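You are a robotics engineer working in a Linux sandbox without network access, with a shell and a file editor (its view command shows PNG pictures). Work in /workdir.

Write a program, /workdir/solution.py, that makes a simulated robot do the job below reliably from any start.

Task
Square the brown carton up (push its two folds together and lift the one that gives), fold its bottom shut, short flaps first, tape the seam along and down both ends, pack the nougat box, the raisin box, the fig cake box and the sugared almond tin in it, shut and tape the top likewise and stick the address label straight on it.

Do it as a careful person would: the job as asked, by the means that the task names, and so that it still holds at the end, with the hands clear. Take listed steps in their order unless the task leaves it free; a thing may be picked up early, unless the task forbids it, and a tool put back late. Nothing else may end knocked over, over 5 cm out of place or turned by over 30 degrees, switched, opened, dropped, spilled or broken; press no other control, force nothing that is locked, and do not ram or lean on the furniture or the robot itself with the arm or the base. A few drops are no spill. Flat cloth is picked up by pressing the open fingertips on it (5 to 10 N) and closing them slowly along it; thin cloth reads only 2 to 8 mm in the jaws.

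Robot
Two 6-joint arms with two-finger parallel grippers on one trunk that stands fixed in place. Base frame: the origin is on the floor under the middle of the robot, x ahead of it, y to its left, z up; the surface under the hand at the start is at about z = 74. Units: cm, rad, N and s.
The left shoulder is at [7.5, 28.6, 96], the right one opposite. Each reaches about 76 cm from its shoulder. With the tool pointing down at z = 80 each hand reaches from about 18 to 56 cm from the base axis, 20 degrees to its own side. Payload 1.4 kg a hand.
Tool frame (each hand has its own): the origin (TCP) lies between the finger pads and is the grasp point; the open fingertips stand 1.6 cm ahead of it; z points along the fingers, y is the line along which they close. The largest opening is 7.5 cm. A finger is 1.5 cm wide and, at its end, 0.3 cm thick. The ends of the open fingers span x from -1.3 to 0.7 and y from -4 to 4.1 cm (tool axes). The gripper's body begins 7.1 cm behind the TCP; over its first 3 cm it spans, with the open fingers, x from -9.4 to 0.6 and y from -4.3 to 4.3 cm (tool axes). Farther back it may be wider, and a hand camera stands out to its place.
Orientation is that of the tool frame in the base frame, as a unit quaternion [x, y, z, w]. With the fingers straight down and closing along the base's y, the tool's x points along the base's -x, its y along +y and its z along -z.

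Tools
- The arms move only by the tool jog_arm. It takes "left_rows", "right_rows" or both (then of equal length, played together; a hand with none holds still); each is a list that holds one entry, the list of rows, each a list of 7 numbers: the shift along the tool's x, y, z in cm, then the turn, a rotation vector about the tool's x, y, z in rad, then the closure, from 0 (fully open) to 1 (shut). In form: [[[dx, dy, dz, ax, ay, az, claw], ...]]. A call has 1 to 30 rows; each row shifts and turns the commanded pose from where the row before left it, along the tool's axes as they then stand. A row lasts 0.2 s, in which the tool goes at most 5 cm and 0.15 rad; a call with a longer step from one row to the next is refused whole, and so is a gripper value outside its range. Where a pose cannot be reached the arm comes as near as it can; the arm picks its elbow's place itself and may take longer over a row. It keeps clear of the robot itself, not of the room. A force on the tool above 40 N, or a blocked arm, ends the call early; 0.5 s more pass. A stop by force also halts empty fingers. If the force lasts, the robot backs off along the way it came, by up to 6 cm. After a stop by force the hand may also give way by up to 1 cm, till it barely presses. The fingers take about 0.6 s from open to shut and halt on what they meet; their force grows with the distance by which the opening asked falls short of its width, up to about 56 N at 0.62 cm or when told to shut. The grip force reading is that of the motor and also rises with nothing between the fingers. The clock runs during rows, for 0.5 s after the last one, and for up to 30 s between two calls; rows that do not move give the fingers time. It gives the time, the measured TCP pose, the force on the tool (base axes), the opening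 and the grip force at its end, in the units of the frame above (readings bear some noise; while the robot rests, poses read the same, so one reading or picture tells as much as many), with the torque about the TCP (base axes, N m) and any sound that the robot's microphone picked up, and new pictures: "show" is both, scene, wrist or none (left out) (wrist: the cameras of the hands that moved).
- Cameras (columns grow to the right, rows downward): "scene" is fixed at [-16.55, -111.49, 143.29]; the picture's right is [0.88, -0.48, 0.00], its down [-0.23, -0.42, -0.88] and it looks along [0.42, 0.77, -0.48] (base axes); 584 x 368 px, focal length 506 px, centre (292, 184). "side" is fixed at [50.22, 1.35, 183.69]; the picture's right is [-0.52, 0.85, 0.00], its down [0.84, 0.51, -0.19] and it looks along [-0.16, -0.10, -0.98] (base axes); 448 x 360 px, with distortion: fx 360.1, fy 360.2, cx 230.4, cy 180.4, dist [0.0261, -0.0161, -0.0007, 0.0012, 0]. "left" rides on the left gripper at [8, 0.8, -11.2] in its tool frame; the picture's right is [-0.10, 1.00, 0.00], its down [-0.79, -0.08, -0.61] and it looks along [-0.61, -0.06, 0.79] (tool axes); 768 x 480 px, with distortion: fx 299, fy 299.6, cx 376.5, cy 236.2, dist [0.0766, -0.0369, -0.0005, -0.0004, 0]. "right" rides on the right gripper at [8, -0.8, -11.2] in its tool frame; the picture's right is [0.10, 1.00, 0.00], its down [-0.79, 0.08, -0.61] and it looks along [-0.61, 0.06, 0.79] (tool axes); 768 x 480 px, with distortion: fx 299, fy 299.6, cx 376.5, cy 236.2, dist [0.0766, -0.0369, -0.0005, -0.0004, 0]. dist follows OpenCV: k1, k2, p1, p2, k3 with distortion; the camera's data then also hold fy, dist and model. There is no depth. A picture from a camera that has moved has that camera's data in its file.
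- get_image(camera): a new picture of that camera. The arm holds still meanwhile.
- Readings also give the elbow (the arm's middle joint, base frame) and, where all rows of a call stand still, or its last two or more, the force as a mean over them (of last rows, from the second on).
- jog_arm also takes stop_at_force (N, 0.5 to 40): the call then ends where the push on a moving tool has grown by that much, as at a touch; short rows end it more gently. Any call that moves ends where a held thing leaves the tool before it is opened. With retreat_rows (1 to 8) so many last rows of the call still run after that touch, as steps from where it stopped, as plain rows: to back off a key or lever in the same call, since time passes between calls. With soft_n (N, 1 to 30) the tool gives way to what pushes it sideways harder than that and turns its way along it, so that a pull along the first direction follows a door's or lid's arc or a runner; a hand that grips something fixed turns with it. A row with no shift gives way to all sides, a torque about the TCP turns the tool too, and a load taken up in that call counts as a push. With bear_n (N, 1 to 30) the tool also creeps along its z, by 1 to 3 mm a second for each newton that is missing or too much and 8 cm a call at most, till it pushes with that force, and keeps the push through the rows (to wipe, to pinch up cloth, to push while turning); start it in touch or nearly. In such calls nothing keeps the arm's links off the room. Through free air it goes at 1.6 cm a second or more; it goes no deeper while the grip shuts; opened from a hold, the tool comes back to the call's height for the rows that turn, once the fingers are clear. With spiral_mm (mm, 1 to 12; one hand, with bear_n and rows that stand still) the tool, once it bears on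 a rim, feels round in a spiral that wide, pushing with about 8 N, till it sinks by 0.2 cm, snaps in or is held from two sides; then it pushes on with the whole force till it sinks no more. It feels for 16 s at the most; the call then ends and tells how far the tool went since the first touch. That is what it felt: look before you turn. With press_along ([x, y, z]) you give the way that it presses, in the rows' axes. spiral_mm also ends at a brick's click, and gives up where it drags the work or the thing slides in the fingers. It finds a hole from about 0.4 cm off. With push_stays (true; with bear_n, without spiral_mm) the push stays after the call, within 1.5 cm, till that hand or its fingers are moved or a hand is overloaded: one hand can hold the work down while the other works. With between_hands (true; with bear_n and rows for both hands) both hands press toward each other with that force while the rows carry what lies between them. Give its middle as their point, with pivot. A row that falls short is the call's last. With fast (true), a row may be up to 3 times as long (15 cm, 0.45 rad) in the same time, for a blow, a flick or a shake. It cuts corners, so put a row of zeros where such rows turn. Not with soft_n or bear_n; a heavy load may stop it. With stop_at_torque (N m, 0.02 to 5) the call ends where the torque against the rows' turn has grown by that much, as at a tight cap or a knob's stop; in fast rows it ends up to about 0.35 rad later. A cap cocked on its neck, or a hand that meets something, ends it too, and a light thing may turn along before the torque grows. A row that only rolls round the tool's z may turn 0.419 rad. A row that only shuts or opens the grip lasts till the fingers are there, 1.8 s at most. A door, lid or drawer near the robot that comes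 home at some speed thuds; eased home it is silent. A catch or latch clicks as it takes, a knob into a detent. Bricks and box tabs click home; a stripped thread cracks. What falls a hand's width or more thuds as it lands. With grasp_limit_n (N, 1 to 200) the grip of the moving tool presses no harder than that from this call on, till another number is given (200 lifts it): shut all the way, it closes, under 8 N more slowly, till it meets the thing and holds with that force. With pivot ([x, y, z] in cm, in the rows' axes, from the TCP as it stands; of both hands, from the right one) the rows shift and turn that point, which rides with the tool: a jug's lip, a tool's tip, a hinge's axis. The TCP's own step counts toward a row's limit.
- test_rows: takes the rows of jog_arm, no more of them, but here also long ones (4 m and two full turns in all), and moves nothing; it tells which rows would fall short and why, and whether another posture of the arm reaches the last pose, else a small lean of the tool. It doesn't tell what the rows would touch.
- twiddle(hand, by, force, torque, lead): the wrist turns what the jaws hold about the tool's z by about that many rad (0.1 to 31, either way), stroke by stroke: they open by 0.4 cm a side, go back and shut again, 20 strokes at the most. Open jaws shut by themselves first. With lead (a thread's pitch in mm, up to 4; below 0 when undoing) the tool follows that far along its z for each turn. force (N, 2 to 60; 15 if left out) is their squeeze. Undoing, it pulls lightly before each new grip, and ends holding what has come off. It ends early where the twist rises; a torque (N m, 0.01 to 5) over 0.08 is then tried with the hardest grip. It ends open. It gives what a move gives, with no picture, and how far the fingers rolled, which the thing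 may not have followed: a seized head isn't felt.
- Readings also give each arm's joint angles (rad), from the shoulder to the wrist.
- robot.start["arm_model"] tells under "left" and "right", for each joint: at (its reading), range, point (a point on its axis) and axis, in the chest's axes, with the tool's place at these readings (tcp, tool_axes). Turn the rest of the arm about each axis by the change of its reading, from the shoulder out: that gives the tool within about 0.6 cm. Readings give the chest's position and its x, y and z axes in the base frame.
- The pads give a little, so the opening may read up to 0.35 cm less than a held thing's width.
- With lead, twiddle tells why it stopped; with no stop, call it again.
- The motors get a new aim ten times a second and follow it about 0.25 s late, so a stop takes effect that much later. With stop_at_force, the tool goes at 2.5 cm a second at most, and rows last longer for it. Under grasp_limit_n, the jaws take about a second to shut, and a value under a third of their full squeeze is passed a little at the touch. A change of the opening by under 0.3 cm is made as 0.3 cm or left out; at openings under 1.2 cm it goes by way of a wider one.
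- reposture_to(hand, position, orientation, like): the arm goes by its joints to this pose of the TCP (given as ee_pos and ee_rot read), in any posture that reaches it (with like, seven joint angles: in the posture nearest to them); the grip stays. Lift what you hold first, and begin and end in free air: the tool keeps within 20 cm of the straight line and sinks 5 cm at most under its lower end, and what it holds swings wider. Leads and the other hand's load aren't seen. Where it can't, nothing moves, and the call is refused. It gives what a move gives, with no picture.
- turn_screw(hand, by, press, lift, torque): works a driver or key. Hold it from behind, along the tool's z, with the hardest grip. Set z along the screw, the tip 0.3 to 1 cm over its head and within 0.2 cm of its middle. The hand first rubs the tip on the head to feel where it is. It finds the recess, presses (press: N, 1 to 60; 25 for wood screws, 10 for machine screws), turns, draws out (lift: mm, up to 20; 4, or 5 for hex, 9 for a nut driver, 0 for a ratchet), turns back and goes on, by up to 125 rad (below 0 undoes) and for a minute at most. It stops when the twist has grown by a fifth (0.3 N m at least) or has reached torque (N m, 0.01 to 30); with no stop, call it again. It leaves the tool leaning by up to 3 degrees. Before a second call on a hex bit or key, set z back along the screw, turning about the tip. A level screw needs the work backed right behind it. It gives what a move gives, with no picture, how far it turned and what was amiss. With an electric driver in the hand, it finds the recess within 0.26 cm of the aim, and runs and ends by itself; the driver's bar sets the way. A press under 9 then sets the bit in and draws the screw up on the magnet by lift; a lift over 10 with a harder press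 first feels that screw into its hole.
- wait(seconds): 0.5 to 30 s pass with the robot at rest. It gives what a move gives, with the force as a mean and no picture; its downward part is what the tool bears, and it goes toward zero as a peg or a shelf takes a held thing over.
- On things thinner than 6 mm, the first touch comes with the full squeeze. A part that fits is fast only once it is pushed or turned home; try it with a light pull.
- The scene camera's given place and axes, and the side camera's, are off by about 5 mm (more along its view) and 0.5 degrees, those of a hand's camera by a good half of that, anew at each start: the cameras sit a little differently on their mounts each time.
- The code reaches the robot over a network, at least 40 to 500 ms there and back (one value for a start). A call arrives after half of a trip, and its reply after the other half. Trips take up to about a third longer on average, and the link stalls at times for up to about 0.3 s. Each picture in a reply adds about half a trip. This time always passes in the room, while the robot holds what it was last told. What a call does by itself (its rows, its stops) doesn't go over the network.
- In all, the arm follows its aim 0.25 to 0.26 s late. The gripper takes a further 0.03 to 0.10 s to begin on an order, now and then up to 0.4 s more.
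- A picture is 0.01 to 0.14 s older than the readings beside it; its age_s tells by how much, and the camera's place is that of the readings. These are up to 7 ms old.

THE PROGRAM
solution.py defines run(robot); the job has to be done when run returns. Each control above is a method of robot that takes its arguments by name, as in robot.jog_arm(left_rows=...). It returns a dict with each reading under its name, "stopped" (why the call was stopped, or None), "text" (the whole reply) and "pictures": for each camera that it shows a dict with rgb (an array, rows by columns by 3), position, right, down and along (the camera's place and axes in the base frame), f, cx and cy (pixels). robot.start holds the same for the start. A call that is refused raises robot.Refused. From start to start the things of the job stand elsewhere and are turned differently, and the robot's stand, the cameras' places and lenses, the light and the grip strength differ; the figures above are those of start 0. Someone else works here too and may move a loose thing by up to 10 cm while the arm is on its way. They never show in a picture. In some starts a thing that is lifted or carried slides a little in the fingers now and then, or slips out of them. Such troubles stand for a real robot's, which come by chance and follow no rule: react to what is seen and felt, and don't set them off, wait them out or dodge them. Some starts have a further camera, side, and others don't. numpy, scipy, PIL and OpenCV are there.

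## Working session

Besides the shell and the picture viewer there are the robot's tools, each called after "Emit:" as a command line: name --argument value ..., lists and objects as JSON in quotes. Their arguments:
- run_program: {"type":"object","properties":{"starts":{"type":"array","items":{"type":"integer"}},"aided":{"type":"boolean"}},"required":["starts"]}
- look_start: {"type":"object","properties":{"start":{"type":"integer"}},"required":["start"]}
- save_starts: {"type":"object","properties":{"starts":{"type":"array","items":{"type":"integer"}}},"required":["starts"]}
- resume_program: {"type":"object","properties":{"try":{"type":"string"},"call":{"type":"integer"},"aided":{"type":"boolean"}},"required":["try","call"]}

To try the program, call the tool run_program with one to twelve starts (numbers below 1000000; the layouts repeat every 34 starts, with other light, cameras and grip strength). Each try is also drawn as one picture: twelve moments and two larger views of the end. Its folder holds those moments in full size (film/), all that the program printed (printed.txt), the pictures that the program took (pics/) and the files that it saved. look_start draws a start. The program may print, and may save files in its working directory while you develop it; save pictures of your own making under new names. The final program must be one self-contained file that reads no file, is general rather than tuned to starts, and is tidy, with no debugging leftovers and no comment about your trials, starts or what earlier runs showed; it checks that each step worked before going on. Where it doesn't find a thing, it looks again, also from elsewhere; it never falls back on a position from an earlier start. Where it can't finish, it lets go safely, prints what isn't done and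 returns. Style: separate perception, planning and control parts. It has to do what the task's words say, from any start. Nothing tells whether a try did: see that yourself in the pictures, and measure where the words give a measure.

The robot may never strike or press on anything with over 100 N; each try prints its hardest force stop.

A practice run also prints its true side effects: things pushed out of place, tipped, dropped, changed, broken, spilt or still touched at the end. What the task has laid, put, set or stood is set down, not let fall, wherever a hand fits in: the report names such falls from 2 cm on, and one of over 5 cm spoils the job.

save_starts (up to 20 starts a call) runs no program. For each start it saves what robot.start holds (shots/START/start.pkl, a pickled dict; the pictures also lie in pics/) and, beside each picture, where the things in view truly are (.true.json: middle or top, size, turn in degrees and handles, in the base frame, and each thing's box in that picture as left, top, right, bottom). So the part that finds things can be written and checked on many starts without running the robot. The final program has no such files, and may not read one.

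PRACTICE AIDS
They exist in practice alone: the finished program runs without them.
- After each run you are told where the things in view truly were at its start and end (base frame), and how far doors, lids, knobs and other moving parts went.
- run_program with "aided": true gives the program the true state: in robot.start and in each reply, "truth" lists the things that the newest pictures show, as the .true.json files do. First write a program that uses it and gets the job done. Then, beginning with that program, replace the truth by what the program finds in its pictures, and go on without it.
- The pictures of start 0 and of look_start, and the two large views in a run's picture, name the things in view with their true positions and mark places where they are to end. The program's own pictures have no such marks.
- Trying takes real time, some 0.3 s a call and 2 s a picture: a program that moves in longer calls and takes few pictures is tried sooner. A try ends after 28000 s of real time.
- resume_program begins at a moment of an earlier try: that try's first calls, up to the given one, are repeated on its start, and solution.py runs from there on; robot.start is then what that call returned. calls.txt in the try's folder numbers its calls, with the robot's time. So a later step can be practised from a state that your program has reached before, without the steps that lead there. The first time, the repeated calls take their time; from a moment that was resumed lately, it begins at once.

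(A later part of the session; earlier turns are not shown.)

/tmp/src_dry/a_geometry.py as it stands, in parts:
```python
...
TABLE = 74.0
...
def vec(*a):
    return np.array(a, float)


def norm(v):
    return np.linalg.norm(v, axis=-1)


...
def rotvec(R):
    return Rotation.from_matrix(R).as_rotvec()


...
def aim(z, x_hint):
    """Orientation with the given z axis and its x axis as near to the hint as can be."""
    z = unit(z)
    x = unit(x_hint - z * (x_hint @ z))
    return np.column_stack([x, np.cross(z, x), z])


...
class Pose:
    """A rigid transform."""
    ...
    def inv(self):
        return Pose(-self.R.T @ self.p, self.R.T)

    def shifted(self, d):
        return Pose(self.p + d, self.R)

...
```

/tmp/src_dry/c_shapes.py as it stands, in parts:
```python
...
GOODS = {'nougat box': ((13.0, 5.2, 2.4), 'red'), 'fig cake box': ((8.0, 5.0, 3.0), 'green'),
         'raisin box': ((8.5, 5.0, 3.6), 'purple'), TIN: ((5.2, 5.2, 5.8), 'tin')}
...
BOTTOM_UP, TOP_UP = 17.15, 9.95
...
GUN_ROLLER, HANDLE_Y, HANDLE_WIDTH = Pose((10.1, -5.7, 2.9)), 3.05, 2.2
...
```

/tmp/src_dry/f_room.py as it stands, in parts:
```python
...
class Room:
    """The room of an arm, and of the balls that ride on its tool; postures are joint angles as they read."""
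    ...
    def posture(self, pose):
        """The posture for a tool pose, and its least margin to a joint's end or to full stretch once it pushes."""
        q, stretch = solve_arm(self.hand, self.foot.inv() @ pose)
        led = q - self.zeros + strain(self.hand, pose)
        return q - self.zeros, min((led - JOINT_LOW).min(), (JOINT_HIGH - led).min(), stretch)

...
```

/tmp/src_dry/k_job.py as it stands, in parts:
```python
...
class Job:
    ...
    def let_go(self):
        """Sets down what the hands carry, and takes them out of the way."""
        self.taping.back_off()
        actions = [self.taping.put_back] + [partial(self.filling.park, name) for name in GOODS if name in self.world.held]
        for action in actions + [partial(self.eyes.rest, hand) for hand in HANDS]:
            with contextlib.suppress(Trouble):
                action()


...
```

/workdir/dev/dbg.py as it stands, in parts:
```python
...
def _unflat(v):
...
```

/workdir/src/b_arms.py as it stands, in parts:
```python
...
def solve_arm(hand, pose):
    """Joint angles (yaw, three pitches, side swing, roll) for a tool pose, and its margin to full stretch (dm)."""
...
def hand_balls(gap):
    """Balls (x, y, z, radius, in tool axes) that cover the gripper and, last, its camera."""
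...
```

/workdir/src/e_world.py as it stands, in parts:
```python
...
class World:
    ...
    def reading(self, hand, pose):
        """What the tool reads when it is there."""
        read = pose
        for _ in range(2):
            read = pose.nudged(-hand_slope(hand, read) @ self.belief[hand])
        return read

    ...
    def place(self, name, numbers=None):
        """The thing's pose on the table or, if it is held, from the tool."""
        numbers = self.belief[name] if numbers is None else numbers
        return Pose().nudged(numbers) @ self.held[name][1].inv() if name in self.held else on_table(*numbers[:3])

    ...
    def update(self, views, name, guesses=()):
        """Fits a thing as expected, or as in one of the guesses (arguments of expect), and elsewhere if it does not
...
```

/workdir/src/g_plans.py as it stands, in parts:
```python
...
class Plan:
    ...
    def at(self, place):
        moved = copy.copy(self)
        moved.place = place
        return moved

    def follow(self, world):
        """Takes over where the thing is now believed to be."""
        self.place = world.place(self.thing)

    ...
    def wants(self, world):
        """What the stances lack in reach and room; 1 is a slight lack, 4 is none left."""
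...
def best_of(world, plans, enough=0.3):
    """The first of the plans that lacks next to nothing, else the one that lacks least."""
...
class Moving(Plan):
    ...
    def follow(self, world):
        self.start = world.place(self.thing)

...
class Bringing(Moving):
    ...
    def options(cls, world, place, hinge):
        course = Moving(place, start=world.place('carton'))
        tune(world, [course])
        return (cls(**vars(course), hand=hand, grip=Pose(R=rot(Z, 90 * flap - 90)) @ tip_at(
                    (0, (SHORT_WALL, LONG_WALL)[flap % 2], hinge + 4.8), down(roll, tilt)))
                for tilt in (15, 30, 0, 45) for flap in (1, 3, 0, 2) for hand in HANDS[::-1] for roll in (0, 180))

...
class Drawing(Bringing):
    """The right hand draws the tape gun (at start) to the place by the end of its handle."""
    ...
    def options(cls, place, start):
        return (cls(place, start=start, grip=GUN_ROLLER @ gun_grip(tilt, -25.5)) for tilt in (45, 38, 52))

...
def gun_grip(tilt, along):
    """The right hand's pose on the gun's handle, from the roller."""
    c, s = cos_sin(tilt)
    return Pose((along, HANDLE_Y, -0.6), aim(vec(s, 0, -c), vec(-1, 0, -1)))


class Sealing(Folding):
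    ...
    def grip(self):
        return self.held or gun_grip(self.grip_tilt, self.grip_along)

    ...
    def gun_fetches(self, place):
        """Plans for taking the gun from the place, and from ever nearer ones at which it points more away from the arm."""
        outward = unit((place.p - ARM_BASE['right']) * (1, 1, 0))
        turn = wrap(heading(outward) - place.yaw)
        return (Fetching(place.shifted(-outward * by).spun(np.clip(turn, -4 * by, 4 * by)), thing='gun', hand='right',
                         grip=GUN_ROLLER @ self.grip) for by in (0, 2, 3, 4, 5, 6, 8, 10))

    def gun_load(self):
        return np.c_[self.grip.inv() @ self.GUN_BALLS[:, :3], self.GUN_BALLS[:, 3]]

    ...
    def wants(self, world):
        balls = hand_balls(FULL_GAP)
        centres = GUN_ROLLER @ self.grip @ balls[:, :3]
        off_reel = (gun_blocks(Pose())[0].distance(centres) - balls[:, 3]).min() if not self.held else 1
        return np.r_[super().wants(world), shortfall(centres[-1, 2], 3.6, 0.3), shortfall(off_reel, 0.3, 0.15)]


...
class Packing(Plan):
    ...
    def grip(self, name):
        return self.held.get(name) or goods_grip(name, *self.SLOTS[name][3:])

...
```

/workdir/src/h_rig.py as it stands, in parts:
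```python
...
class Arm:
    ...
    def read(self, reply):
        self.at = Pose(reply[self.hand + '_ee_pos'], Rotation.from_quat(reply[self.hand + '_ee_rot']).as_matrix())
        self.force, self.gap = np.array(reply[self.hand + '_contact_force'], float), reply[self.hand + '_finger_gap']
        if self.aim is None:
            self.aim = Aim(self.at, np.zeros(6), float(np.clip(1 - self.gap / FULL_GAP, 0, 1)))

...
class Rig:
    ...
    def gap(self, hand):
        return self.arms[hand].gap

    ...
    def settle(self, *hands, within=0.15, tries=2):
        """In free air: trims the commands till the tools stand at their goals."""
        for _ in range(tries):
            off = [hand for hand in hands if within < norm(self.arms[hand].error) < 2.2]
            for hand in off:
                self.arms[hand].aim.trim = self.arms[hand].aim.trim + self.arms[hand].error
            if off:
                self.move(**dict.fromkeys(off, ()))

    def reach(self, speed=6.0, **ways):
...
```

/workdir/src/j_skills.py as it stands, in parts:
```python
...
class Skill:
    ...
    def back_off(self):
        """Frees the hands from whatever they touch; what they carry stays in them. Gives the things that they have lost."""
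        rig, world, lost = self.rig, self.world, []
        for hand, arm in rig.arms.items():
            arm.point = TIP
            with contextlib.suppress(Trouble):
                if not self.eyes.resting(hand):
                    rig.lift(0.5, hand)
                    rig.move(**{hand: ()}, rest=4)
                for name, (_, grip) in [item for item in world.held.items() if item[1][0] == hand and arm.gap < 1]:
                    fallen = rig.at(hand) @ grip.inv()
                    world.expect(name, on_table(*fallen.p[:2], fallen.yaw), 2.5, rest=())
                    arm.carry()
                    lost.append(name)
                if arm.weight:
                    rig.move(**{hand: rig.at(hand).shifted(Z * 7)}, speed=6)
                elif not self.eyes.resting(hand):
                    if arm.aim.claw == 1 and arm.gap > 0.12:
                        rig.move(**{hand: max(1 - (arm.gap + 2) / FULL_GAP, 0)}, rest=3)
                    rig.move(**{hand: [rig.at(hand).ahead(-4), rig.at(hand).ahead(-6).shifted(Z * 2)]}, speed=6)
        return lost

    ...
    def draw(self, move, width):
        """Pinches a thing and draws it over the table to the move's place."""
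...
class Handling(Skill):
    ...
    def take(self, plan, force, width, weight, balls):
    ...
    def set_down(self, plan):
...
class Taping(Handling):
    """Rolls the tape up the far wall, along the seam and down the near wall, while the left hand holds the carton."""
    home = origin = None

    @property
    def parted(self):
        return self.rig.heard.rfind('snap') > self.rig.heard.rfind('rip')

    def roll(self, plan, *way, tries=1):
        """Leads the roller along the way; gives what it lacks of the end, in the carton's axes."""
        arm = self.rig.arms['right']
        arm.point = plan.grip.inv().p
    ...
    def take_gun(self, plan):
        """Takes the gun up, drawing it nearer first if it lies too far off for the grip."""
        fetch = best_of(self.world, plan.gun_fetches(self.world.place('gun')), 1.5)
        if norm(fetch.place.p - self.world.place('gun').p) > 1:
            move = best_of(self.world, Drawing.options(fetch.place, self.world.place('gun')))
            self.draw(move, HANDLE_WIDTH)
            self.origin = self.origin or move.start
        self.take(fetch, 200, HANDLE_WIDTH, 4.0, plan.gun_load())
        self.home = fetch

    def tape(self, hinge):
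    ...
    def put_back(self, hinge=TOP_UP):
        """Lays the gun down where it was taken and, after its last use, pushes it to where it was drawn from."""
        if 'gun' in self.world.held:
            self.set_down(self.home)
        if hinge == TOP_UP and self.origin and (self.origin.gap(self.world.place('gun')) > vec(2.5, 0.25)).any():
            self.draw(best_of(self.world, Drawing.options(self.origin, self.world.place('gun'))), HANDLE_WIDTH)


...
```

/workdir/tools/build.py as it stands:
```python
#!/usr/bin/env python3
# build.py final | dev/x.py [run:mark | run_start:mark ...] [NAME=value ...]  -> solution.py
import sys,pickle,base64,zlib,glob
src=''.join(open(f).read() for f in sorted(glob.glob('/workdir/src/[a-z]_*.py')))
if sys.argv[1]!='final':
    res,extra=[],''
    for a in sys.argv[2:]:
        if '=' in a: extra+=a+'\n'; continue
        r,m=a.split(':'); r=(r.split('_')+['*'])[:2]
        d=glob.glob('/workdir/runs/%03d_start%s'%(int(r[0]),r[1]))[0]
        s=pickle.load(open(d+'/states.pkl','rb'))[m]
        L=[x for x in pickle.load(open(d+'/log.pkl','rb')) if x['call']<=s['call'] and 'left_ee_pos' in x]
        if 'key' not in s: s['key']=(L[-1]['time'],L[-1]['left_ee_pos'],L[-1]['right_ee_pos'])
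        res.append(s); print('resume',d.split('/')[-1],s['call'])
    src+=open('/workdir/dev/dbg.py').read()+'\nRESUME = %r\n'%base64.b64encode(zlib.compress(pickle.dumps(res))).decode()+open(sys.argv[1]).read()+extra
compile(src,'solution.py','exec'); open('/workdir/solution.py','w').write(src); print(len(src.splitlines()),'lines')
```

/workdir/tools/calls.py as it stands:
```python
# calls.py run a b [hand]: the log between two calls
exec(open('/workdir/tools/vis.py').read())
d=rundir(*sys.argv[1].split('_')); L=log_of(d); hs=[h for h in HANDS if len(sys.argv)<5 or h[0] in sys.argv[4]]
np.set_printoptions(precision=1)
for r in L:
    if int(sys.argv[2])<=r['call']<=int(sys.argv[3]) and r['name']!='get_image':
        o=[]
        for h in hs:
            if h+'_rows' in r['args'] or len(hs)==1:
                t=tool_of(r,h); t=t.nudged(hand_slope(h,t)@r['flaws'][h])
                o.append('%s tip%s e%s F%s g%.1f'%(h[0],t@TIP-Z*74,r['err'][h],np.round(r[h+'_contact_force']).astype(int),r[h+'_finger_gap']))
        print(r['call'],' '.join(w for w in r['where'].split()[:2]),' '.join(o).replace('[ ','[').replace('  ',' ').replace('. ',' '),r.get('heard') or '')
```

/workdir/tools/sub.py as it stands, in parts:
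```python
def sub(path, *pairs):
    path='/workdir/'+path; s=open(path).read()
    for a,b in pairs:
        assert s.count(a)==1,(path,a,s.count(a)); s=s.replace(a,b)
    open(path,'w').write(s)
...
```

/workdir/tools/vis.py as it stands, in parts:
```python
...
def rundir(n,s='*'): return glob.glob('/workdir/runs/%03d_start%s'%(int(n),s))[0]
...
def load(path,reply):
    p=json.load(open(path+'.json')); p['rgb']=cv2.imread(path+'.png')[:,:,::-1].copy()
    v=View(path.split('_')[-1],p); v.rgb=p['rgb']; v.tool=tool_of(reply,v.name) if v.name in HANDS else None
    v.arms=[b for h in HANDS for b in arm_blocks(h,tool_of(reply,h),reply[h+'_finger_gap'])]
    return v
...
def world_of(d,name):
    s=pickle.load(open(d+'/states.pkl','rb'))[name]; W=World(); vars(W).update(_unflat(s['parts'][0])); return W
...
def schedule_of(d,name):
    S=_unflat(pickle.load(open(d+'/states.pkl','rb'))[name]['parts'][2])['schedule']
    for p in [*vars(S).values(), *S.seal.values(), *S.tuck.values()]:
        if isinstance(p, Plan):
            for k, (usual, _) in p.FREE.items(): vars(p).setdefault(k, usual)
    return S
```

```bash
cd /workdir && cat > /tmp/a.py <<'E'
exec(open('/workdir/tools/vis.py').read())
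d=rundir(116)
s=pickle.load(open(d+'/states.pkl','rb'))
print(s.keys())
W=world_of(d,'11')
parts=[_unflat(p) for p in s['11']['parts']]
T=[p for p in parts if 'home' in p][0]
home=T['home']; print(home.lack, home.place.p, home.place.yaw, T.get('origin').p)
print('grip planned', home.grip.p, rotvec(home.grip.R)); g=W.place('gun').inv(); print('held', g.p, rotvec(g.R), np.degrees(rotvec((home.grip.inv()@g).R)))
for nm,gr in (('plan',home.grip),('held',g)):
  for z in (0,2,7,8):
    pose=(home.place@gr).shifted(Z*z)
    q,st=solve_arm('right',W.reading('right',pose)); q2,m=Room(W,'right',hand_balls(2)).posture(pose)
    print(nm,z,q,round(st,3),q2,round(m,3))
S=schedule_of(d,'10'); W10=world_of(d,'10')
p=S.seal[BOTTOM_UP]; print(p.grip_tilt,p.grip_along,p.lack)
for f in p.gun_fetches(W10.place('gun')): print(f.place.p, round(f.place.yaw), f.wants(W10).round(1))
E
python3 /tmp/a.py; python3 tools/calls.py 116 469 478 r
```

```text
dict_keys(['6', '7', '8', '9', '10', '11', 'end'])
1.159375212494279 [ 60.57 -61.36  74.  ] -8.348028027178946 [ 62.46 -62.05  74.  ]
grip planned [-8.23 -2.65  2.3 ] [0.  2.7 0. ]
held [-7.81 -2.77  2.14] [0.01 2.72 0.03] [-1.13  1.61  0.59]
plan 0 [-0.63  1.19  0.84  0.72  0.21  0.5 ] 0.23 [-0.63  1.19  0.84  0.72  0.21  0.5 ] 0.229
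plan 2 [-0.63  1.16  0.81  0.78  0.21  0.5 ] 0.209 [-0.63  1.16  0.81  0.78  0.21  0.5 ] 0.208
plan 7 [-0.63  1.13  0.67  0.95  0.21  0.49] 0.12 [-0.63  1.13  0.67  0.95  0.21  0.49] 0.12
plan 8 [-0.63  1.13  0.63  0.99  0.21  0.49] 0.097 [-0.63  1.13  0.63  0.99  0.21  0.49] 0.096
held 0 [-0.63  1.29  0.64  0.86  0.21  0.49] 0.103 [-0.63  1.29  0.64  0.86  0.21  0.49] 0.103
held 2 [-0.63  1.27  0.6   0.92  0.21  0.49] 0.082 [-0.63  1.27  0.6   0.92  0.21  0.49] 0.082
held 7 [-0.63  1.31  0.32  1.16  0.21  0.49] -0.004 [-0.63  1.31  0.32  1.16  0.21  0.49] -0.004
held 8 [-0.63  1.29  0.32  1.18  0.21  0.49] -0.027 [-0.63  1.29  0.32  1.18  0.21  0.49] -0.027
28.038124553850423 -18.431755502905617 0.8566751844758823
[ 62.49 -62.02  74.  ] 1 [4.6 3.5 7.2 0.  0.  0.  0.  0.  0.  0.  0.  0.  0.  0.  0. ]
[ 60.75 -61.04  74.  ] -7 [0. 0. 0. 0. 0. 0. 0. 0. 0. 0. 0. 0. 0. 0. 0.]
[ 59.88 -60.54  74.  ] -11 [0. 0. 0. 0. 0. 0. 0. 0. 0. 0. 0. 0. 0. 0. 0.]
[ 59.01 -60.05  74.  ] -15 [0. 0. 0. 0. 0. 0. 0. 0. 0. 0. 0. 0. 0. 0. 0.]
[ 58.14 -59.56  74.  ] -19 [0. 0. 0. 0. 0. 0. 0. 0. 0. 0. 0. 0. 0. 0. 0.]
[ 57.27 -59.07  74.  ] -23 [0. 0. 0. 0. 0. 0. 0. 0. 0. 0. 0. 0. 0. 0. 0.]
[ 55.53 -58.08  74.  ] -30 [0. 0. 0. 0. 0. 0. 0. 0. 0. 0. 0. 0. 0. 0. 0.]
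[ 53.79 -57.09  74.  ] -30 [0. 0. 0. 0. 0. 0. 0. 0. 0. 0. 0. 0. 0. 0. 0.]
470 approach:2218 take:2467 r tip[51.3 -62.6  7.6] e[-0 -0.1 -0 ] F[4 -4 -1] g7.5 
471 take:2468 take_gun:2581 r tip[52.5 -62.6  3.5] e[0.1 -0.2 0.1] F[-3 1 -1] g7.5 
472 take:2468 take_gun:2581 r tip[53.2 -63.1  3.7] e[-0.5 0.2 -0.1] F[-3 1 0] g7.5 
473 take:2468 take_gun:2581 r tip[52.3 -62.6  2.3] e[0.3 -0.3 1.3] F[1 -1 0] g7.5 
474 take:2469 take_gun:2581 r tip[52.6 -62.7  0.6] e[0.4 -0.3 0.3] F[-2 1 0] g7.5 
475 take:2469 take_gun:2581 r tip[53 -62.9  0.7] e[-0.1 -0  0.3] F[-2 2 0] g7.5 
476 take:2469 take_gun:2581 r tip[53 -62.9  0.8] e[-0 -0  0.2] F[-2 1 1] g7.5 
477 take:2470 take_gun:2581 r tip[53 -63  1.] e[-0.1 0 -0.1] F[-2 1 1] g2.2 
478 take:2474 take_gun:2581 r tip[53.1 -63.1  9.5] e[-0.2 0.1 -0.6] F[4 -3 -4] g2.2 
```

```bash
cd /workdir && python3 - <<'E'
exec(open('tools/sub.py').read())
sub('src/j_skills.py',
('''    home = origin = None
''','''    origin = None
'''),
('''        fetch = best_of(self.world, plan.gun_fetches(self.world.place('gun')), 1.5)
        if norm(fetch.place.p - self.world.place('gun').p) > 1:
            move = best_of(self.world, Drawing.options(fetch.place, self.world.place('gun')))
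            self.draw(move, HANDLE_WIDTH)
            self.origin = self.origin or move.start
        self.take(fetch, 200, HANDLE_WIDTH, 4.0, plan.gun_load())
        self.home = fetch
''','''        place = self.world.place('gun')
        fetch, self.origin = best_of(self.world, plan.gun_fetches(place), 1.5), self.origin or place
        if norm(fetch.place.p - place.p) > 1:
            self.draw(best_of(self.world, Drawing.options(fetch.place, place)), HANDLE_WIDTH)
        self.take(fetch, 200, HANDLE_WIDTH, 4.0, plan.gun_load())
'''),
('''        """Lays the gun down where it was taken and, after its last use, pushes it to where it was drawn from."""
        if 'gun' in self.world.held:
            self.set_down(self.home)
        if hinge == TOP_UP and self.origin and (self.origin.gap(self.world.place('gun')) > vec(2.5, 0.25)).any():
            self.draw(best_of(self.world, Drawing.options(self.origin, self.world.place('gun'))), HANDLE_WIDTH)
''','''        """Lays the gun down as near its first place as the grip allows and, after its last use, pushes it all the way there."""
        world, plan = self.world, copy.copy(self.schedule.seal[hinge])
        if 'gun' in world.held:
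            plan.follow(world)
            self.set_down(best_of(world, plan.gun_fetches(self.origin), 1.0))
        if hinge == TOP_UP and (self.origin.gap(world.place('gun')) > vec(3.2, 0.3)).any():
            self.draw(best_of(world, Drawing.options(self.origin, world.place('gun'))), HANDLE_WIDTH)
'''),
('''                    rig.move(**{hand: rig.at(hand).shifted(Z * 7)}, speed=6)
''','''                    rig.move(**{hand: rig.at(hand).shifted(Z * np.clip(TABLE + 30 - rig.at(hand).p[2], 0, 7))}, speed=6)
'''))
sub('src/k_job.py',
('''        actions = [self.taping.put_back] + [partial(self.filling.park, name) for name in GOODS if name in self.world.held]
''','''        actions = [partial(self.filling.park, name) if name in GOODS else self.taping.put_back for name in self.world.held]
'''))
E
python3 tools/build.py dev/x_job.py 116:11 STOP=None PATIENCE=5
```

```text
resume 116_start57 549
2940 lines
```

Emit:
resume_program --try "runs/116_start57" --call 549 --aided true

```text
start 57: the program ran to its end; ended at 1653 s after 507 calls; force stops 1, the hardest at 40 N; side effects: none; picture: runs/117_start57/film.png
truly, at the start (base frame, cm): brown carton middle [53.8, -28.9, 74.2], turned -104.0 degrees; nougat box middle [54.0, 15.5, 75.2], turned -61.0 degrees; brown carton inside top [49.7, -27.9, 81.8], turned -104.0 degrees; raisin box middle [42.2, -0.5, 75.8], turned -93.0 degrees; fig cake box middle [32.5, -3.1, 75.5], turned 179.0 degrees; sugared almond tin middle [46.4, -10.0, 76.9], turned -80.0 degrees; address label middle [59.8, -3.6, 81.5], turned -68.0 degrees; brown carton front bottom flap middle [45.4, -26.9, 74.2], turned to 0.0 degrees (shut 90.0, open 0.0); brown carton left bottom flap middle [46.6, -23.5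, 74.8], turned to 0.0 degrees (shut 90.0, open 0.0); brown carton back bottom flap middle [41.9, -41.4, 75.1], turned to 0.0 degrees (shut 90.0, open 0.0); brown carton right bottom flap middle [41.4, -44.9, 74.4], turned to -0.0 degrees (shut 90.0, open 0.0); brown carton left wall middle [54.6, -25.5, 74.8], turned to 2.0 degrees (shut 90.0, open 0.0); brown carton back wall middle [50.2, -43.5, 75.1], turned to 178.0 degrees (shut 90.0, open 0.0); brown carton right wall middle [49.4, -46.9, 74.4], turned to 2.0 degrees (shut 90.0, open 0.0); brown carton left top flap middle [62.6, -27.5, 74.8], turned to 0.0 degrees (shut 90.0, open 0.0); brown carton front top flap middle [62.2, -31.0, 74.2], turned to 0.0 degrees (shut 90.0, open 0.0)
truly, at the end (base frame, cm): brown carton middle [55.0, -10.9, 79.0], turned -4.0 degrees; address label middle [54.4, -15.5, 84.0], turned -95.0 degrees; brown carton left top flap middle [47.1, -18.0, 83.4], turned to 89.8 degrees (shut 90.0, open 0.0); brown carton left wall middle [43.3, -17.7, 79.0], turned to 89.6 degrees (shut 90.0, open 0.0); brown carton back top flap middle [54.2, -22.4, 83.8], turned to 90.1 degrees (shut 90.0, open 0.0); brown carton back wall middle [53.9, -26.2, 79.0], turned to 90.4 degrees (shut 90.0, open 0.0); brown carton front top flap middle [54.7, -14.7, 83.8], turned to 90.1 degrees (shut 90.0, open 0.0); brown carton right top flap middle [61.8, -19.1, 83.4], turned to 89.8 degrees (shut 90.0, open 0.0)
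truly, parts that move: brown carton front bottom flap turns from 90 (shut) to 0 (open) degrees: 0 at the start, -6.6 to 90.2 on the way, 90 at the end; brown carton left bottom flap turns from 90 (shut) to 0 (open) degrees: 0 at the start, 0 to 130.6 on the way, 89.7 at the end; brown carton back bottom flap turns from 90 (shut) to 0 (open) degrees: 0 at the start, -6.8 to 90.3 on the way, 89.9 at the end; brown carton right bottom flap turns from 90 (shut) to 0 (open) degrees: -0 at the start, -0 to 115.4 on the way, 89.7 at the end; brown carton left wall turns from 90 (shut) to 0 (open) degrees: 2 at the start, 2 to 92.3 on the way, 89.6 at the end; brown carton back wall turns from 90 (shut) to 0 (open) degrees: 178 at the start, 87.7 to 178 on the way, 90.4 at the end; brown carton right wall turns from 90 (shut) to 0 (open) degrees: 2 at the start, 2 to 92.3 on the way, 89.6 at the end; brown carton left top flap turns from 90 (shut) to 0 (open) degrees: 0 at the start, -1 to 108.4 on the way, 89.8 at the end
#911 !! stopped in row 2 (right hand): the force on the tool passed its limit at 40 N (the readings are from after the take:2469 take_gun:2580 tape:2585
#911 TROUBLE stopped in row 2 (right hand): the force on the tool passed its limit at 40 N (the readings are from after the stop); the commanded pose is now the measured one take:2469 take_gun:2580 tape:2585 TRUE [46.4 -17.9 79 ] yaw 176 sh 0 up[nan 50 87 nan] low[nan 90 nan nan]
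Done.
```

```bash
cd /workdir && cut -c1-230 runs/117_start57/trace.txt | grep -v -E "heard|== mark" | sed -n 1,95p; python3 tools/calls.py 117 905 935 r
```

```text
#549 >> put the tape gun back
#555 >> lay it on its end
#561 see carton lrss [50.5 -20.1 -6.2 -1.5 89.9 87.5 90 87.4] -> [50.8 -20.1 -5.4 -0.9 89.8 88.1 89.9 88.7] 132 0.83 TRUE [51.1 -19.8 86.4] yaw -5 sh -0 up[90 90 90 90] low[nan -2 -0 2] 0s
#575 see carton lrss [51.5 -20.6 5.5] -> [50.6 -20.4 2.4] 100 0.80 TRUE [50.8 -20.2 85.4] z-axis -177/0 sh 0 T[1 1 -0 -1] B[90 90 90 90] 0s
#575 >> stand it top up
#581 see carton lrss [50.6 -20.4 2.4] -> [50.6 -20.4 2.5] 110 0.79 TRUE [50.8 -20.2 85.4] z-axis -177/0 sh 0 T[1 1 -0 -1] B[nan 90 nan 90] 0s
#605 see carton lrss [39.5 -5.2 10.1 0 0 0 0 0 ] -> [38 -6 12.2 0.1 2.3 -1 -0.8 0.2] 88 0.78 TRUE [37.9 -5.7 79 ] yaw -168 sh 0 up[1 -1 0 -1] low[nan 90 nan 90] 0s
#605 >> pack the nougat box
#610 see carton rss [38 -6 12.2 0.1 2.3 -1 -0.8 0.2] -> [37.9 -6 12.4 -0.2 2.7 -1.4 0.2 0.9] 63 0.85 TRUE [37.9 -5.7 79 ] yaw -168 sh 0 up[1 -1 0 -1] low[90 nan nan 90] 0s
#624 see nougat box lss [54.5 15 -60.9] -> [54.1 15.2 -61.5] 33 0.87 TRUE [54 15.5 75.2] y-61.0 t0 0s
#637 see carton lss [40 -2.5 55 -0.2 2.7 -1.4 0.2 0.9] -> [39.7 -2.5 55.2 0.3 -0.1 -0.2 2.2 0.4] 45 0.76 TRUE [39.9 -2.2 79 ] yaw -125 sh 0 up[1 -1 0 -0] low[90 90 nan nan] nougat box [0.1 -0.1 -0.3 0.1 -0.1 -0.6] 29 0.75 0s
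#650 >> pack the fig cake box
#654 see fig cake box lss [31 31 0] -> [31.2 31 -0 ] 30 0.91 TRUE [31 30.9 75.5] y180.0 t0 0s
#672 see fig cake box lss [45 19 30] -> [44.9 19 30.4] 26 0.90 TRUE [44.9 19.2 75.5] y-150.0 t0 0s
#685 see carton lss [39.7 -2.5 55.2 0.3 -0.1 -0.2 2.3 0.5] -> [39.9 -2.6 53.7 0.3 -0.3 -0.7 3.4 -0.7] 59 0.76 TRUE [40.3 -2.3 79 ] yaw -126 sh 0 up[1 -1 0 -0] low[90 90 nan nan] fig cake box [-0.1 0 -0.4 -0.2 -0.3 0.3] 23 0.82 0s
#697 >> pack the raisin box
#701 see raisin box lss [32 22 0] -> [31.9 21.9 -0.1] 27 0.91 TRUE [31.9 21.9 75.8] y0.0 t0 0s
#713 see carton lss [39.9 -2.6 53.7 0.3 -0.3 -0.7 3.4 -0.6] -> [39.5 -2.4 53.9 0.3 -0.4 -0.3 2.6 -0.4] 57 0.78 TRUE [39.8 -2 79 ] yaw -126 sh 0 up[1 -1 0 -0] low[nan 90 90 nan] raisin box [0 -0.1 -0.3 0.2 -1.5 -0.4] 21 0.89 0s
#724 >> pack the sugared almond tin
#728 see sugared almond tin lss [41 30 0] -> [39.9 29.7 -0 ] 12 0.56 TRUE [39.8 29.8 76.9] y-34.0 t0 0s
#742 see carton lss [39.5 -2.4 53.9 0.3 -0.4 -0.3 2.5 -0.4] -> [39.2 -2.2 54.6 0.7 -2.4 -0.3 3.8 1.2] 58 0.80 TRUE [39.4 -1.5 79 ] yaw -125 sh 0 up[1 -1 0 -0] low[nan 90 90 nan] sugared almond tin [0.3 0 -0.4 0 0.2 0 ] 12 0.59 0s
#754 >> crease one short top flap
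#759 see carton rss [39.2 -2.2 54.6 0.7 -2.4 -0.3 3.8 1.2] -> [39.1 -2.3 55.3 0.5 -2.6 -0 5.3 0.1] 72 0.83 TRUE [39.5 -1.7 79 ] yaw -124 sh 0 up[1 -1 0 -0] low[90 nan nan 90] 0s
#774 see carton lss [41.3 -3.1 64.9 0.5 -2.6 -0 5.3 0.1] -> [40.6 -3.3 64 0.6 -3.4 0.6 5.3 -0 ] 65 0.79 TRUE [40.9 -2.6 79 ] yaw -116 sh 0 up[1 -1 0 1] low[90 90 nan 90] 0s
#784 >> crease the other short top flap
#788 see carton lss [40.6 -3.3 64 0.6 -3.4 0.6 28 -0 ] -> [40.7 -3 64.1 -0.6 -1 0.1 26.4 1.1] 71 0.78 TRUE [40.7 -2.7 79 ] yaw -116 sh 0 up[25 -1 0 1] low[nan 90 90 90] 0s
#798 >> fold the short top flaps
#804 see carton lrss [40.7 -3 64.1 -0.6 28 0.1 26.4 1.1] -> [40.6 -2.9 63.7 0.1 22.5 0.9 24.9 0.9] 112 0.81 TRUE [40.6 -2.7 79 ] yaw -116 sh 0 up[25 -1 23 1] low[90 nan 90 nan] 0s
#823 see carton lrss [40.7 -3 64.1 0.1 70 0.9 70 0.9] -> [40.1 -2.2 66.9 0.2 65.9 0 62.2 0.8] 99 0.80 TRUE [40.1 -1.9 79 ] yaw -113 sh 0 up[63 -1 65 -2] low[90 90 90 nan] 0s
#823 >> bend one long top flap in
#828 see carton rss [40.1 -2.2 66.9 0.2 65.9 0 62.2 0.8] -> [40.1 -2.2 67.1 0.6 65.7 -1.7 61.9 0.7] 82 0.78 TRUE [40.1 -2 79 ] yaw -113 sh 0 up[63 -1 65 -2] low[90 90 nan 90] 0s
#852 see carton rss [41.3 -3.1 64.9 0.6 86 37 86 0.7] -> [41.1 -3.5 64.7 -0.9 82.9 34.9 84.3 0.5] 78 0.77 TRUE [41.1 -3.3 79 ] yaw -115 sh 0 up[86 -2 85 36] low[90 90 nan nan] 0s
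#852 >> bend the other long top flap in
#857 see carton rss [41.1 -3.5 64.7 -0.9 82.9 34.9 84.3 0.5] -> [41 -3.5 64.8 -0.9 84.2 35.8 84.4 -0.7] 88 0.80 TRUE [41.1 -3.3 79 ] yaw -115 sh 0 up[86 -2 85 36] low[nan 90 nan 90] 0s
#877 see carton rss [46.9 -18.6 -7.2 -0.9 86 35.8 86 37 ] -> [46.2 -18.2 -3.6 0.1 84.3 36.3 84.4 36.7] 104 0.85 TRUE [46.4 -17.9 79 ] yaw 176 sh 0 up[86 36 86 35] low[nan 90 90 90] 0s
#877 >> fold the long top flaps
#883 see carton lrss [46.2 -18.2 -3.6 0.1 84.3 36.3 84.4 36.7] -> [46.2 -18.2 -3.7 0.1 84.3 36.3 84.3 36.3] 115 0.86 TRUE [46.4 -17.9 79 ] yaw 176 sh 0 up[86 36 86 35] low[nan 90 90 90] 0s
#899 see carton lrss [46.9 -18.6 -7.2 0.1 84.3 51 84.3 51 ] -> [46.2 -18.2 -4.8 -0.4 84.5 49.3 84.1 50.7] 117 0.85 TRUE [46.4 -17.9 79 ] yaw 176 sh 0 up[87 50 87 48] low[nan 90 90 90] 0s
#899 >> tape the top
#904 see gun rss [59.9 -60.6 -11.3] -> [61 -61.3 -10.8] 94 0.81 TRUE [57.8 -61 76.9] y-11.0 t0 0s
#911 !! stopped in row 2 (right hand): the force on the tool passed its limit at 40 N (the readings are from after the take:2469 take_gun:2580 tape:2585
#911 TROUBLE stopped in row 2 (right hand): the force on the tool passed its limit at 40 N (the readings are from after the stop); the commanded pose is now the measured one take:2469 take_gun:2580 tape:2585 TRUE [46.4 -17.9 79 ] 
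#911 RETRY after None
#922 see carton lrss [46.1 -18.2 -4.9 -0.4 84.5 49.3 84.1 50.7] -> [46.1 -18.2 -4.7 0.1 85.2 49.3 84.5 50.8] 166 0.86 TRUE [46.3 -17.9 79 ] yaw 176 sh 0 up[87 50 87 48] low[nan 90 nan nan] 0s
#926 see gun rss [61 -61.3 -10.8] -> [61 -61.3 -10.9] 90 0.80 TRUE [57.8 -61 76.9] y-11.0 t0 0s
#943 see carton lrss [46.1 -18.2 -4.6 0.1 85.2 49.3 84.5 50.8] -> [46.2 -18.2 -4.2 0.6 84.7 48.5 84.8 50.6] 103 0.74 TRUE [46.4 -17.9 79 ] yaw 176 sh 0 up[87 50 87 48] low[90 90 nan 90] gun [-0.7 0.1 -0.4 0.4 0.7 0.2] 35 0.61 0s
#962 see carton lrss [46.2 -18.2 -4.2 0.6 90 88 90 88 ] -> [46.2 -18.2 -4.3 0.5 90 88.8 89.6 89.4] 87 0.75 TRUE [46.3 -17.8 79 ] yaw 176 sh 0 up[90 90 90 87] low[90 nan 90 90] gun [-0.7 0.2 -0.3 0.6 0.2 -0.2] 29 0.56 0s
#972 see carton lrss [46.2 -18.2 -4.3 0.5 90 88 90 88 ] -> [46.3 -18.2 -4.3 0.2 90 88.8 89.8 86.9] 115 0.86 TRUE [46.3 -17.8 79 ] yaw 176 sh 0 up[90 90 90 90] low[nan nan nan 90] gun [-0.7 0.2 -0.4 0.1 0.2 -0.1] 29 0.51 0s
#994 see carton lss [54.2 -18.8 -4.3 0.2 90 88 90 88 ] -> [54.5 -19 -5.1 0.6 90 87.8 90.1 88.4] 83 0.77 TRUE [54.7 -18.6 79 ] yaw 175 sh 0 up[90 90 90 90] low[nan nan nan nan] 0s
#1007 see carton lss [55.1 -19 -5.1 0.6 90 87.8 90.1 88.4] -> [54.5 -18.9 -5.5 -0.7 89.9 87.8 90.1 89.4] 92 0.81 TRUE [54.7 -18.6 79 ] yaw 175 sh 0 up[90 90 90 90] low[nan nan nan nan] 0s
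#1007 >> put the tape gun back
#1014 >> take the label
#1020 see feeder lss [59.7 -3.9 22.1] -> [59.7 -4 21.8] 41 0.79 TRUE [59.8 -3.6 81.5] y-68.0 t0 0s
#1030 >> stick the label on
#1036 see carton lrss [54.5 -18.9 -5.5 -0.7 89.9 87.8 90.1 89.4] -> [54.5 -19 -5.5 -0.9 89.9 87.8 90.2 88.2] 118 0.82 TRUE [54.7 -18.6 79 ] yaw 175 sh 0 up[90 90 90 90] low[nan nan nan nan] 0s
#1055 see label lrss [54.8 -16 -5.5] -> [54.1 -15.9 -5.4] 66 0.93 TRUE [54.4 -15.5 84 ] y-95.0 t0 0s
#1055 see carton lrss [54.5 -19 -5.5 -0.9 89.9 87.8 90.2 88.2] -> [54.4 -18.9 -5.2 -0.2 89.8 89 90.2 89.8] 130 0.80 TRUE [54.4 -18.5 79 ] yaw 176 sh 0 up[90 90 90 90] low[nan nan nan nan] 0s
#1055 >> clear the hands
905 approach:2218 take:2467 r tip[51.7 -62.2  7.5] e[0 -0  0.1] F[-2 2 0] g7.5 
906 take:2468 take_gun:2580 r tip[53.1 -62.3  3.4] e[0.1 -0.2 0.2] F[-1 1 0] g7.5 
907 take:2468 take_gun:2580 r tip[53.5 -62.6  3.6] e[-0.3 0.1 -0 ] F[-2 2 -1] g7.5 
908 take:2468 take_gun:2580 r tip[53.3 -62.5  3.3] e[-0.1 0  0.3] F[1 0 0] g7.5 
909 take:2469 take_gun:2580 r tip[53.2 -62.3  0.8] e[0.3 -0.2 0.1] F[-2 2 0] g7.5 
910 take:2469 take_gun:2580 r tip[54 -62.9  1.2] e[-0.5 0.3 -0.3] F[-2 2 1] g7.5 
911 take:2469 take_gun:2580 r tip[53.7 -62.9  0.6] e[0 0 0.] F[-2 1 1] g7.5 
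912 back_off:2182 insist:2164 r tip[53.6 -62.6  1 ] e[0 -0.2 0 ] F[0 0 0] g7.5 
913 back_off:2183 insist:2164 r tip[53.6 -62.6  1.1] e[0 -0.2 0 ] F[-1 0 0] g7.5 
914 back_off:2194 insist:2164 r tip[50.8 -62  8 ] e[0.1 -0.2 0.4] F[2 -2 0] g7.5 
915 seek:2112 insist:2165 r tip[50.8 -62  8 ] e[0.1 -0.2 0.4] F[2 -1 -1] g7.5 
916 seek:2112 insist:2165 r tip[50.8 -62  8 ] e[0.2 -0.2 0.4] F[2 -2 -1] g7.5 
917 seek:2112 insist:2165 r tip[28.1 -37.9 27 ] e[-0.1 -0.1 0 ] F[0 0 1] g7.5 
918 seek:2112 insist:2165 r tip[28 -38  26.8] e[0 -0  0.2] F[-1 0 0] g7.5 
923 approach:2213 take:2467 r tip[51.6 -62.4  7.5] e[0.1 0.2 0 ] F[-2 2 0] g7.5 
927 approach:2218 take:2467 r tip[51.7 -62.5  7.4] e[0.1 0.3 0.1] F[-3 3 0] g7.5 
928 approach:2218 take:2467 r tip[51.8 -62.4  7.4] e[-0  0.1 0.1] F[0 0 0] g7.5 
929 approach:2218 take:2467 r tip[51.8 -62.3  7.4] e[-0  0.1 0.1] F[0 -1 1] g7.5 
930 take:2468 take_gun:2580 r tip[53.1 -62.3  3.6] e[0.2 -0.3 -0 ] F[-1 1 2] g7.5 
931 take:2468 take_gun:2580 r tip[53.7 -62.8  3.7] e[-0.4 0.2 -0.1] F[-4 2 0] g7.5 
932 take:2468 take_gun:2580 r tip[53.2 -62.4  2.9] e[0.1 -0.2 0.7] F[0 0 0] g7.5 
933 take:2469 take_gun:2580 r tip[53.3 -62.4  0.8] e[0.4 -0.2 0.2] F[-2 1 1] g7.5 
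934 take:2469 take_gun:2580 r tip[54 -63  1.3] e[-0.4 0.3 -0.3] F[-1 2 0] g7.5 
935 take:2469 take_gun:2580 r tip[53.7 -62.6  0.5] e[-0  0  0.5] F[1 -2 2] g7.5 
```

View /workdir/runs/117_start57/film.png

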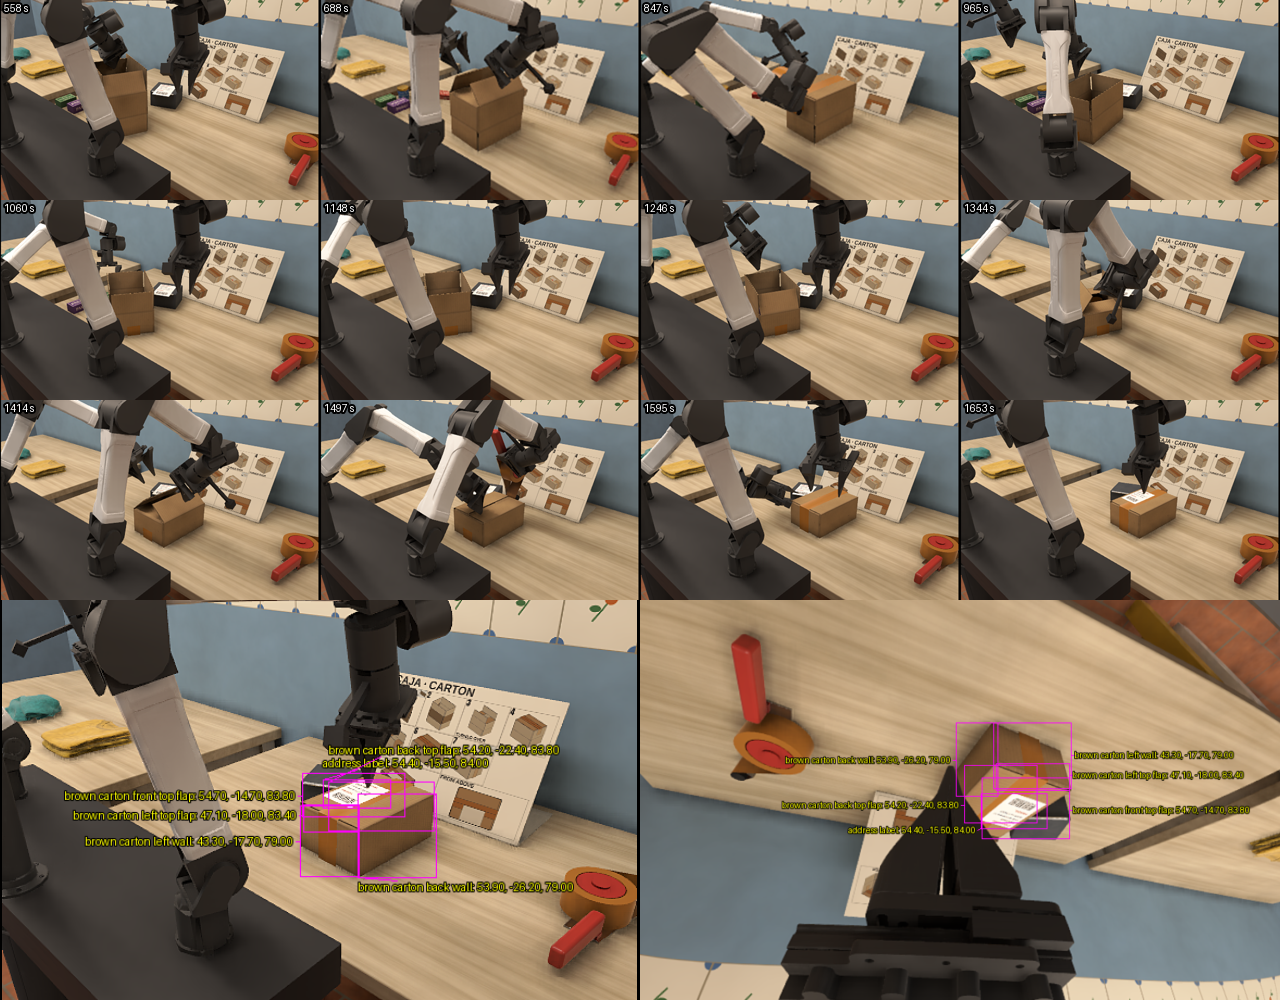

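```bash
cd /workdir && ls runs | sed 's/_.*//' | uniq -c | awk '$1>1' | tail -8; for d in $(ls -d runs/* | tail -400 | awk -F/ '{split($2,a,"_"); c[a[1]]++; l[a[1]]=l[a[1]]" "$0} END{for(k in c) if(c[k]>1) print k, l[k]}' | sort | tail -2 | cut -d' ' -f2-); do echo $d $(stat -c %y $d/film.png | cut -c12-19) $(grep -h "== mark" $d/trace.txt 2>/dev/null | tail -1); done
```

```text
      3 020
      3 096
      3 097
runs/096_start42 00:00:00
runs/096_start76 00:00:00
runs/096_start8 00:00:00
runs/097_start20 00:00:00 #22 == mark end sim 39 real 57
runs/097_start35 00:00:00 #22 == mark end sim 46 real 66
runs/097_start42 00:00:00 #109 == mark end sim 169 real 226
```

```bash
cd /workdir && python3 - <<'E'
exec(open('tools/sub.py').read())
sub('src/h_rig.py',
('''        """In free air: trims the commands till the tools stand at their goals."""
        for _ in range(tries):
            off = [hand for hand in hands if within < norm(self.arms[hand].error) < 2.2]
            for hand in off:
                self.arms[hand].aim.trim = self.arms[hand].aim.trim + self.arms[hand].error
            if off:
                self.move(**dict.fromkeys(off, ()))
''','''        """In free air: trims the commands till the tools stand at their goals; after overshooting, by less."""
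        before = dict.fromkeys(hands, np.zeros(3))
        for _ in range(tries):
            errors = {hand: self.arms[hand].error for hand in hands if within < norm(self.arms[hand].error) < 2.2}
            for hand, error in errors.items():
                gain = 1 if before[hand] @ error >= 0 else norm(before[hand]) / (norm(before[hand]) + norm(error))
                self.arms[hand].aim.trim = self.arms[hand].aim.trim + gain * error
            before.update(errors)
            if errors:
                self.move(**dict.fromkeys(errors, ()))
'''))
sub('src/g_plans.py',('Pose((along, HANDLE_Y, -0.6), aim','Pose((along, HANDLE_Y, -0.4), aim'))
E
python3 tools/build.py dev/x_job.py STOP=None PATIENCE=6
```

```text
2943 lines
```

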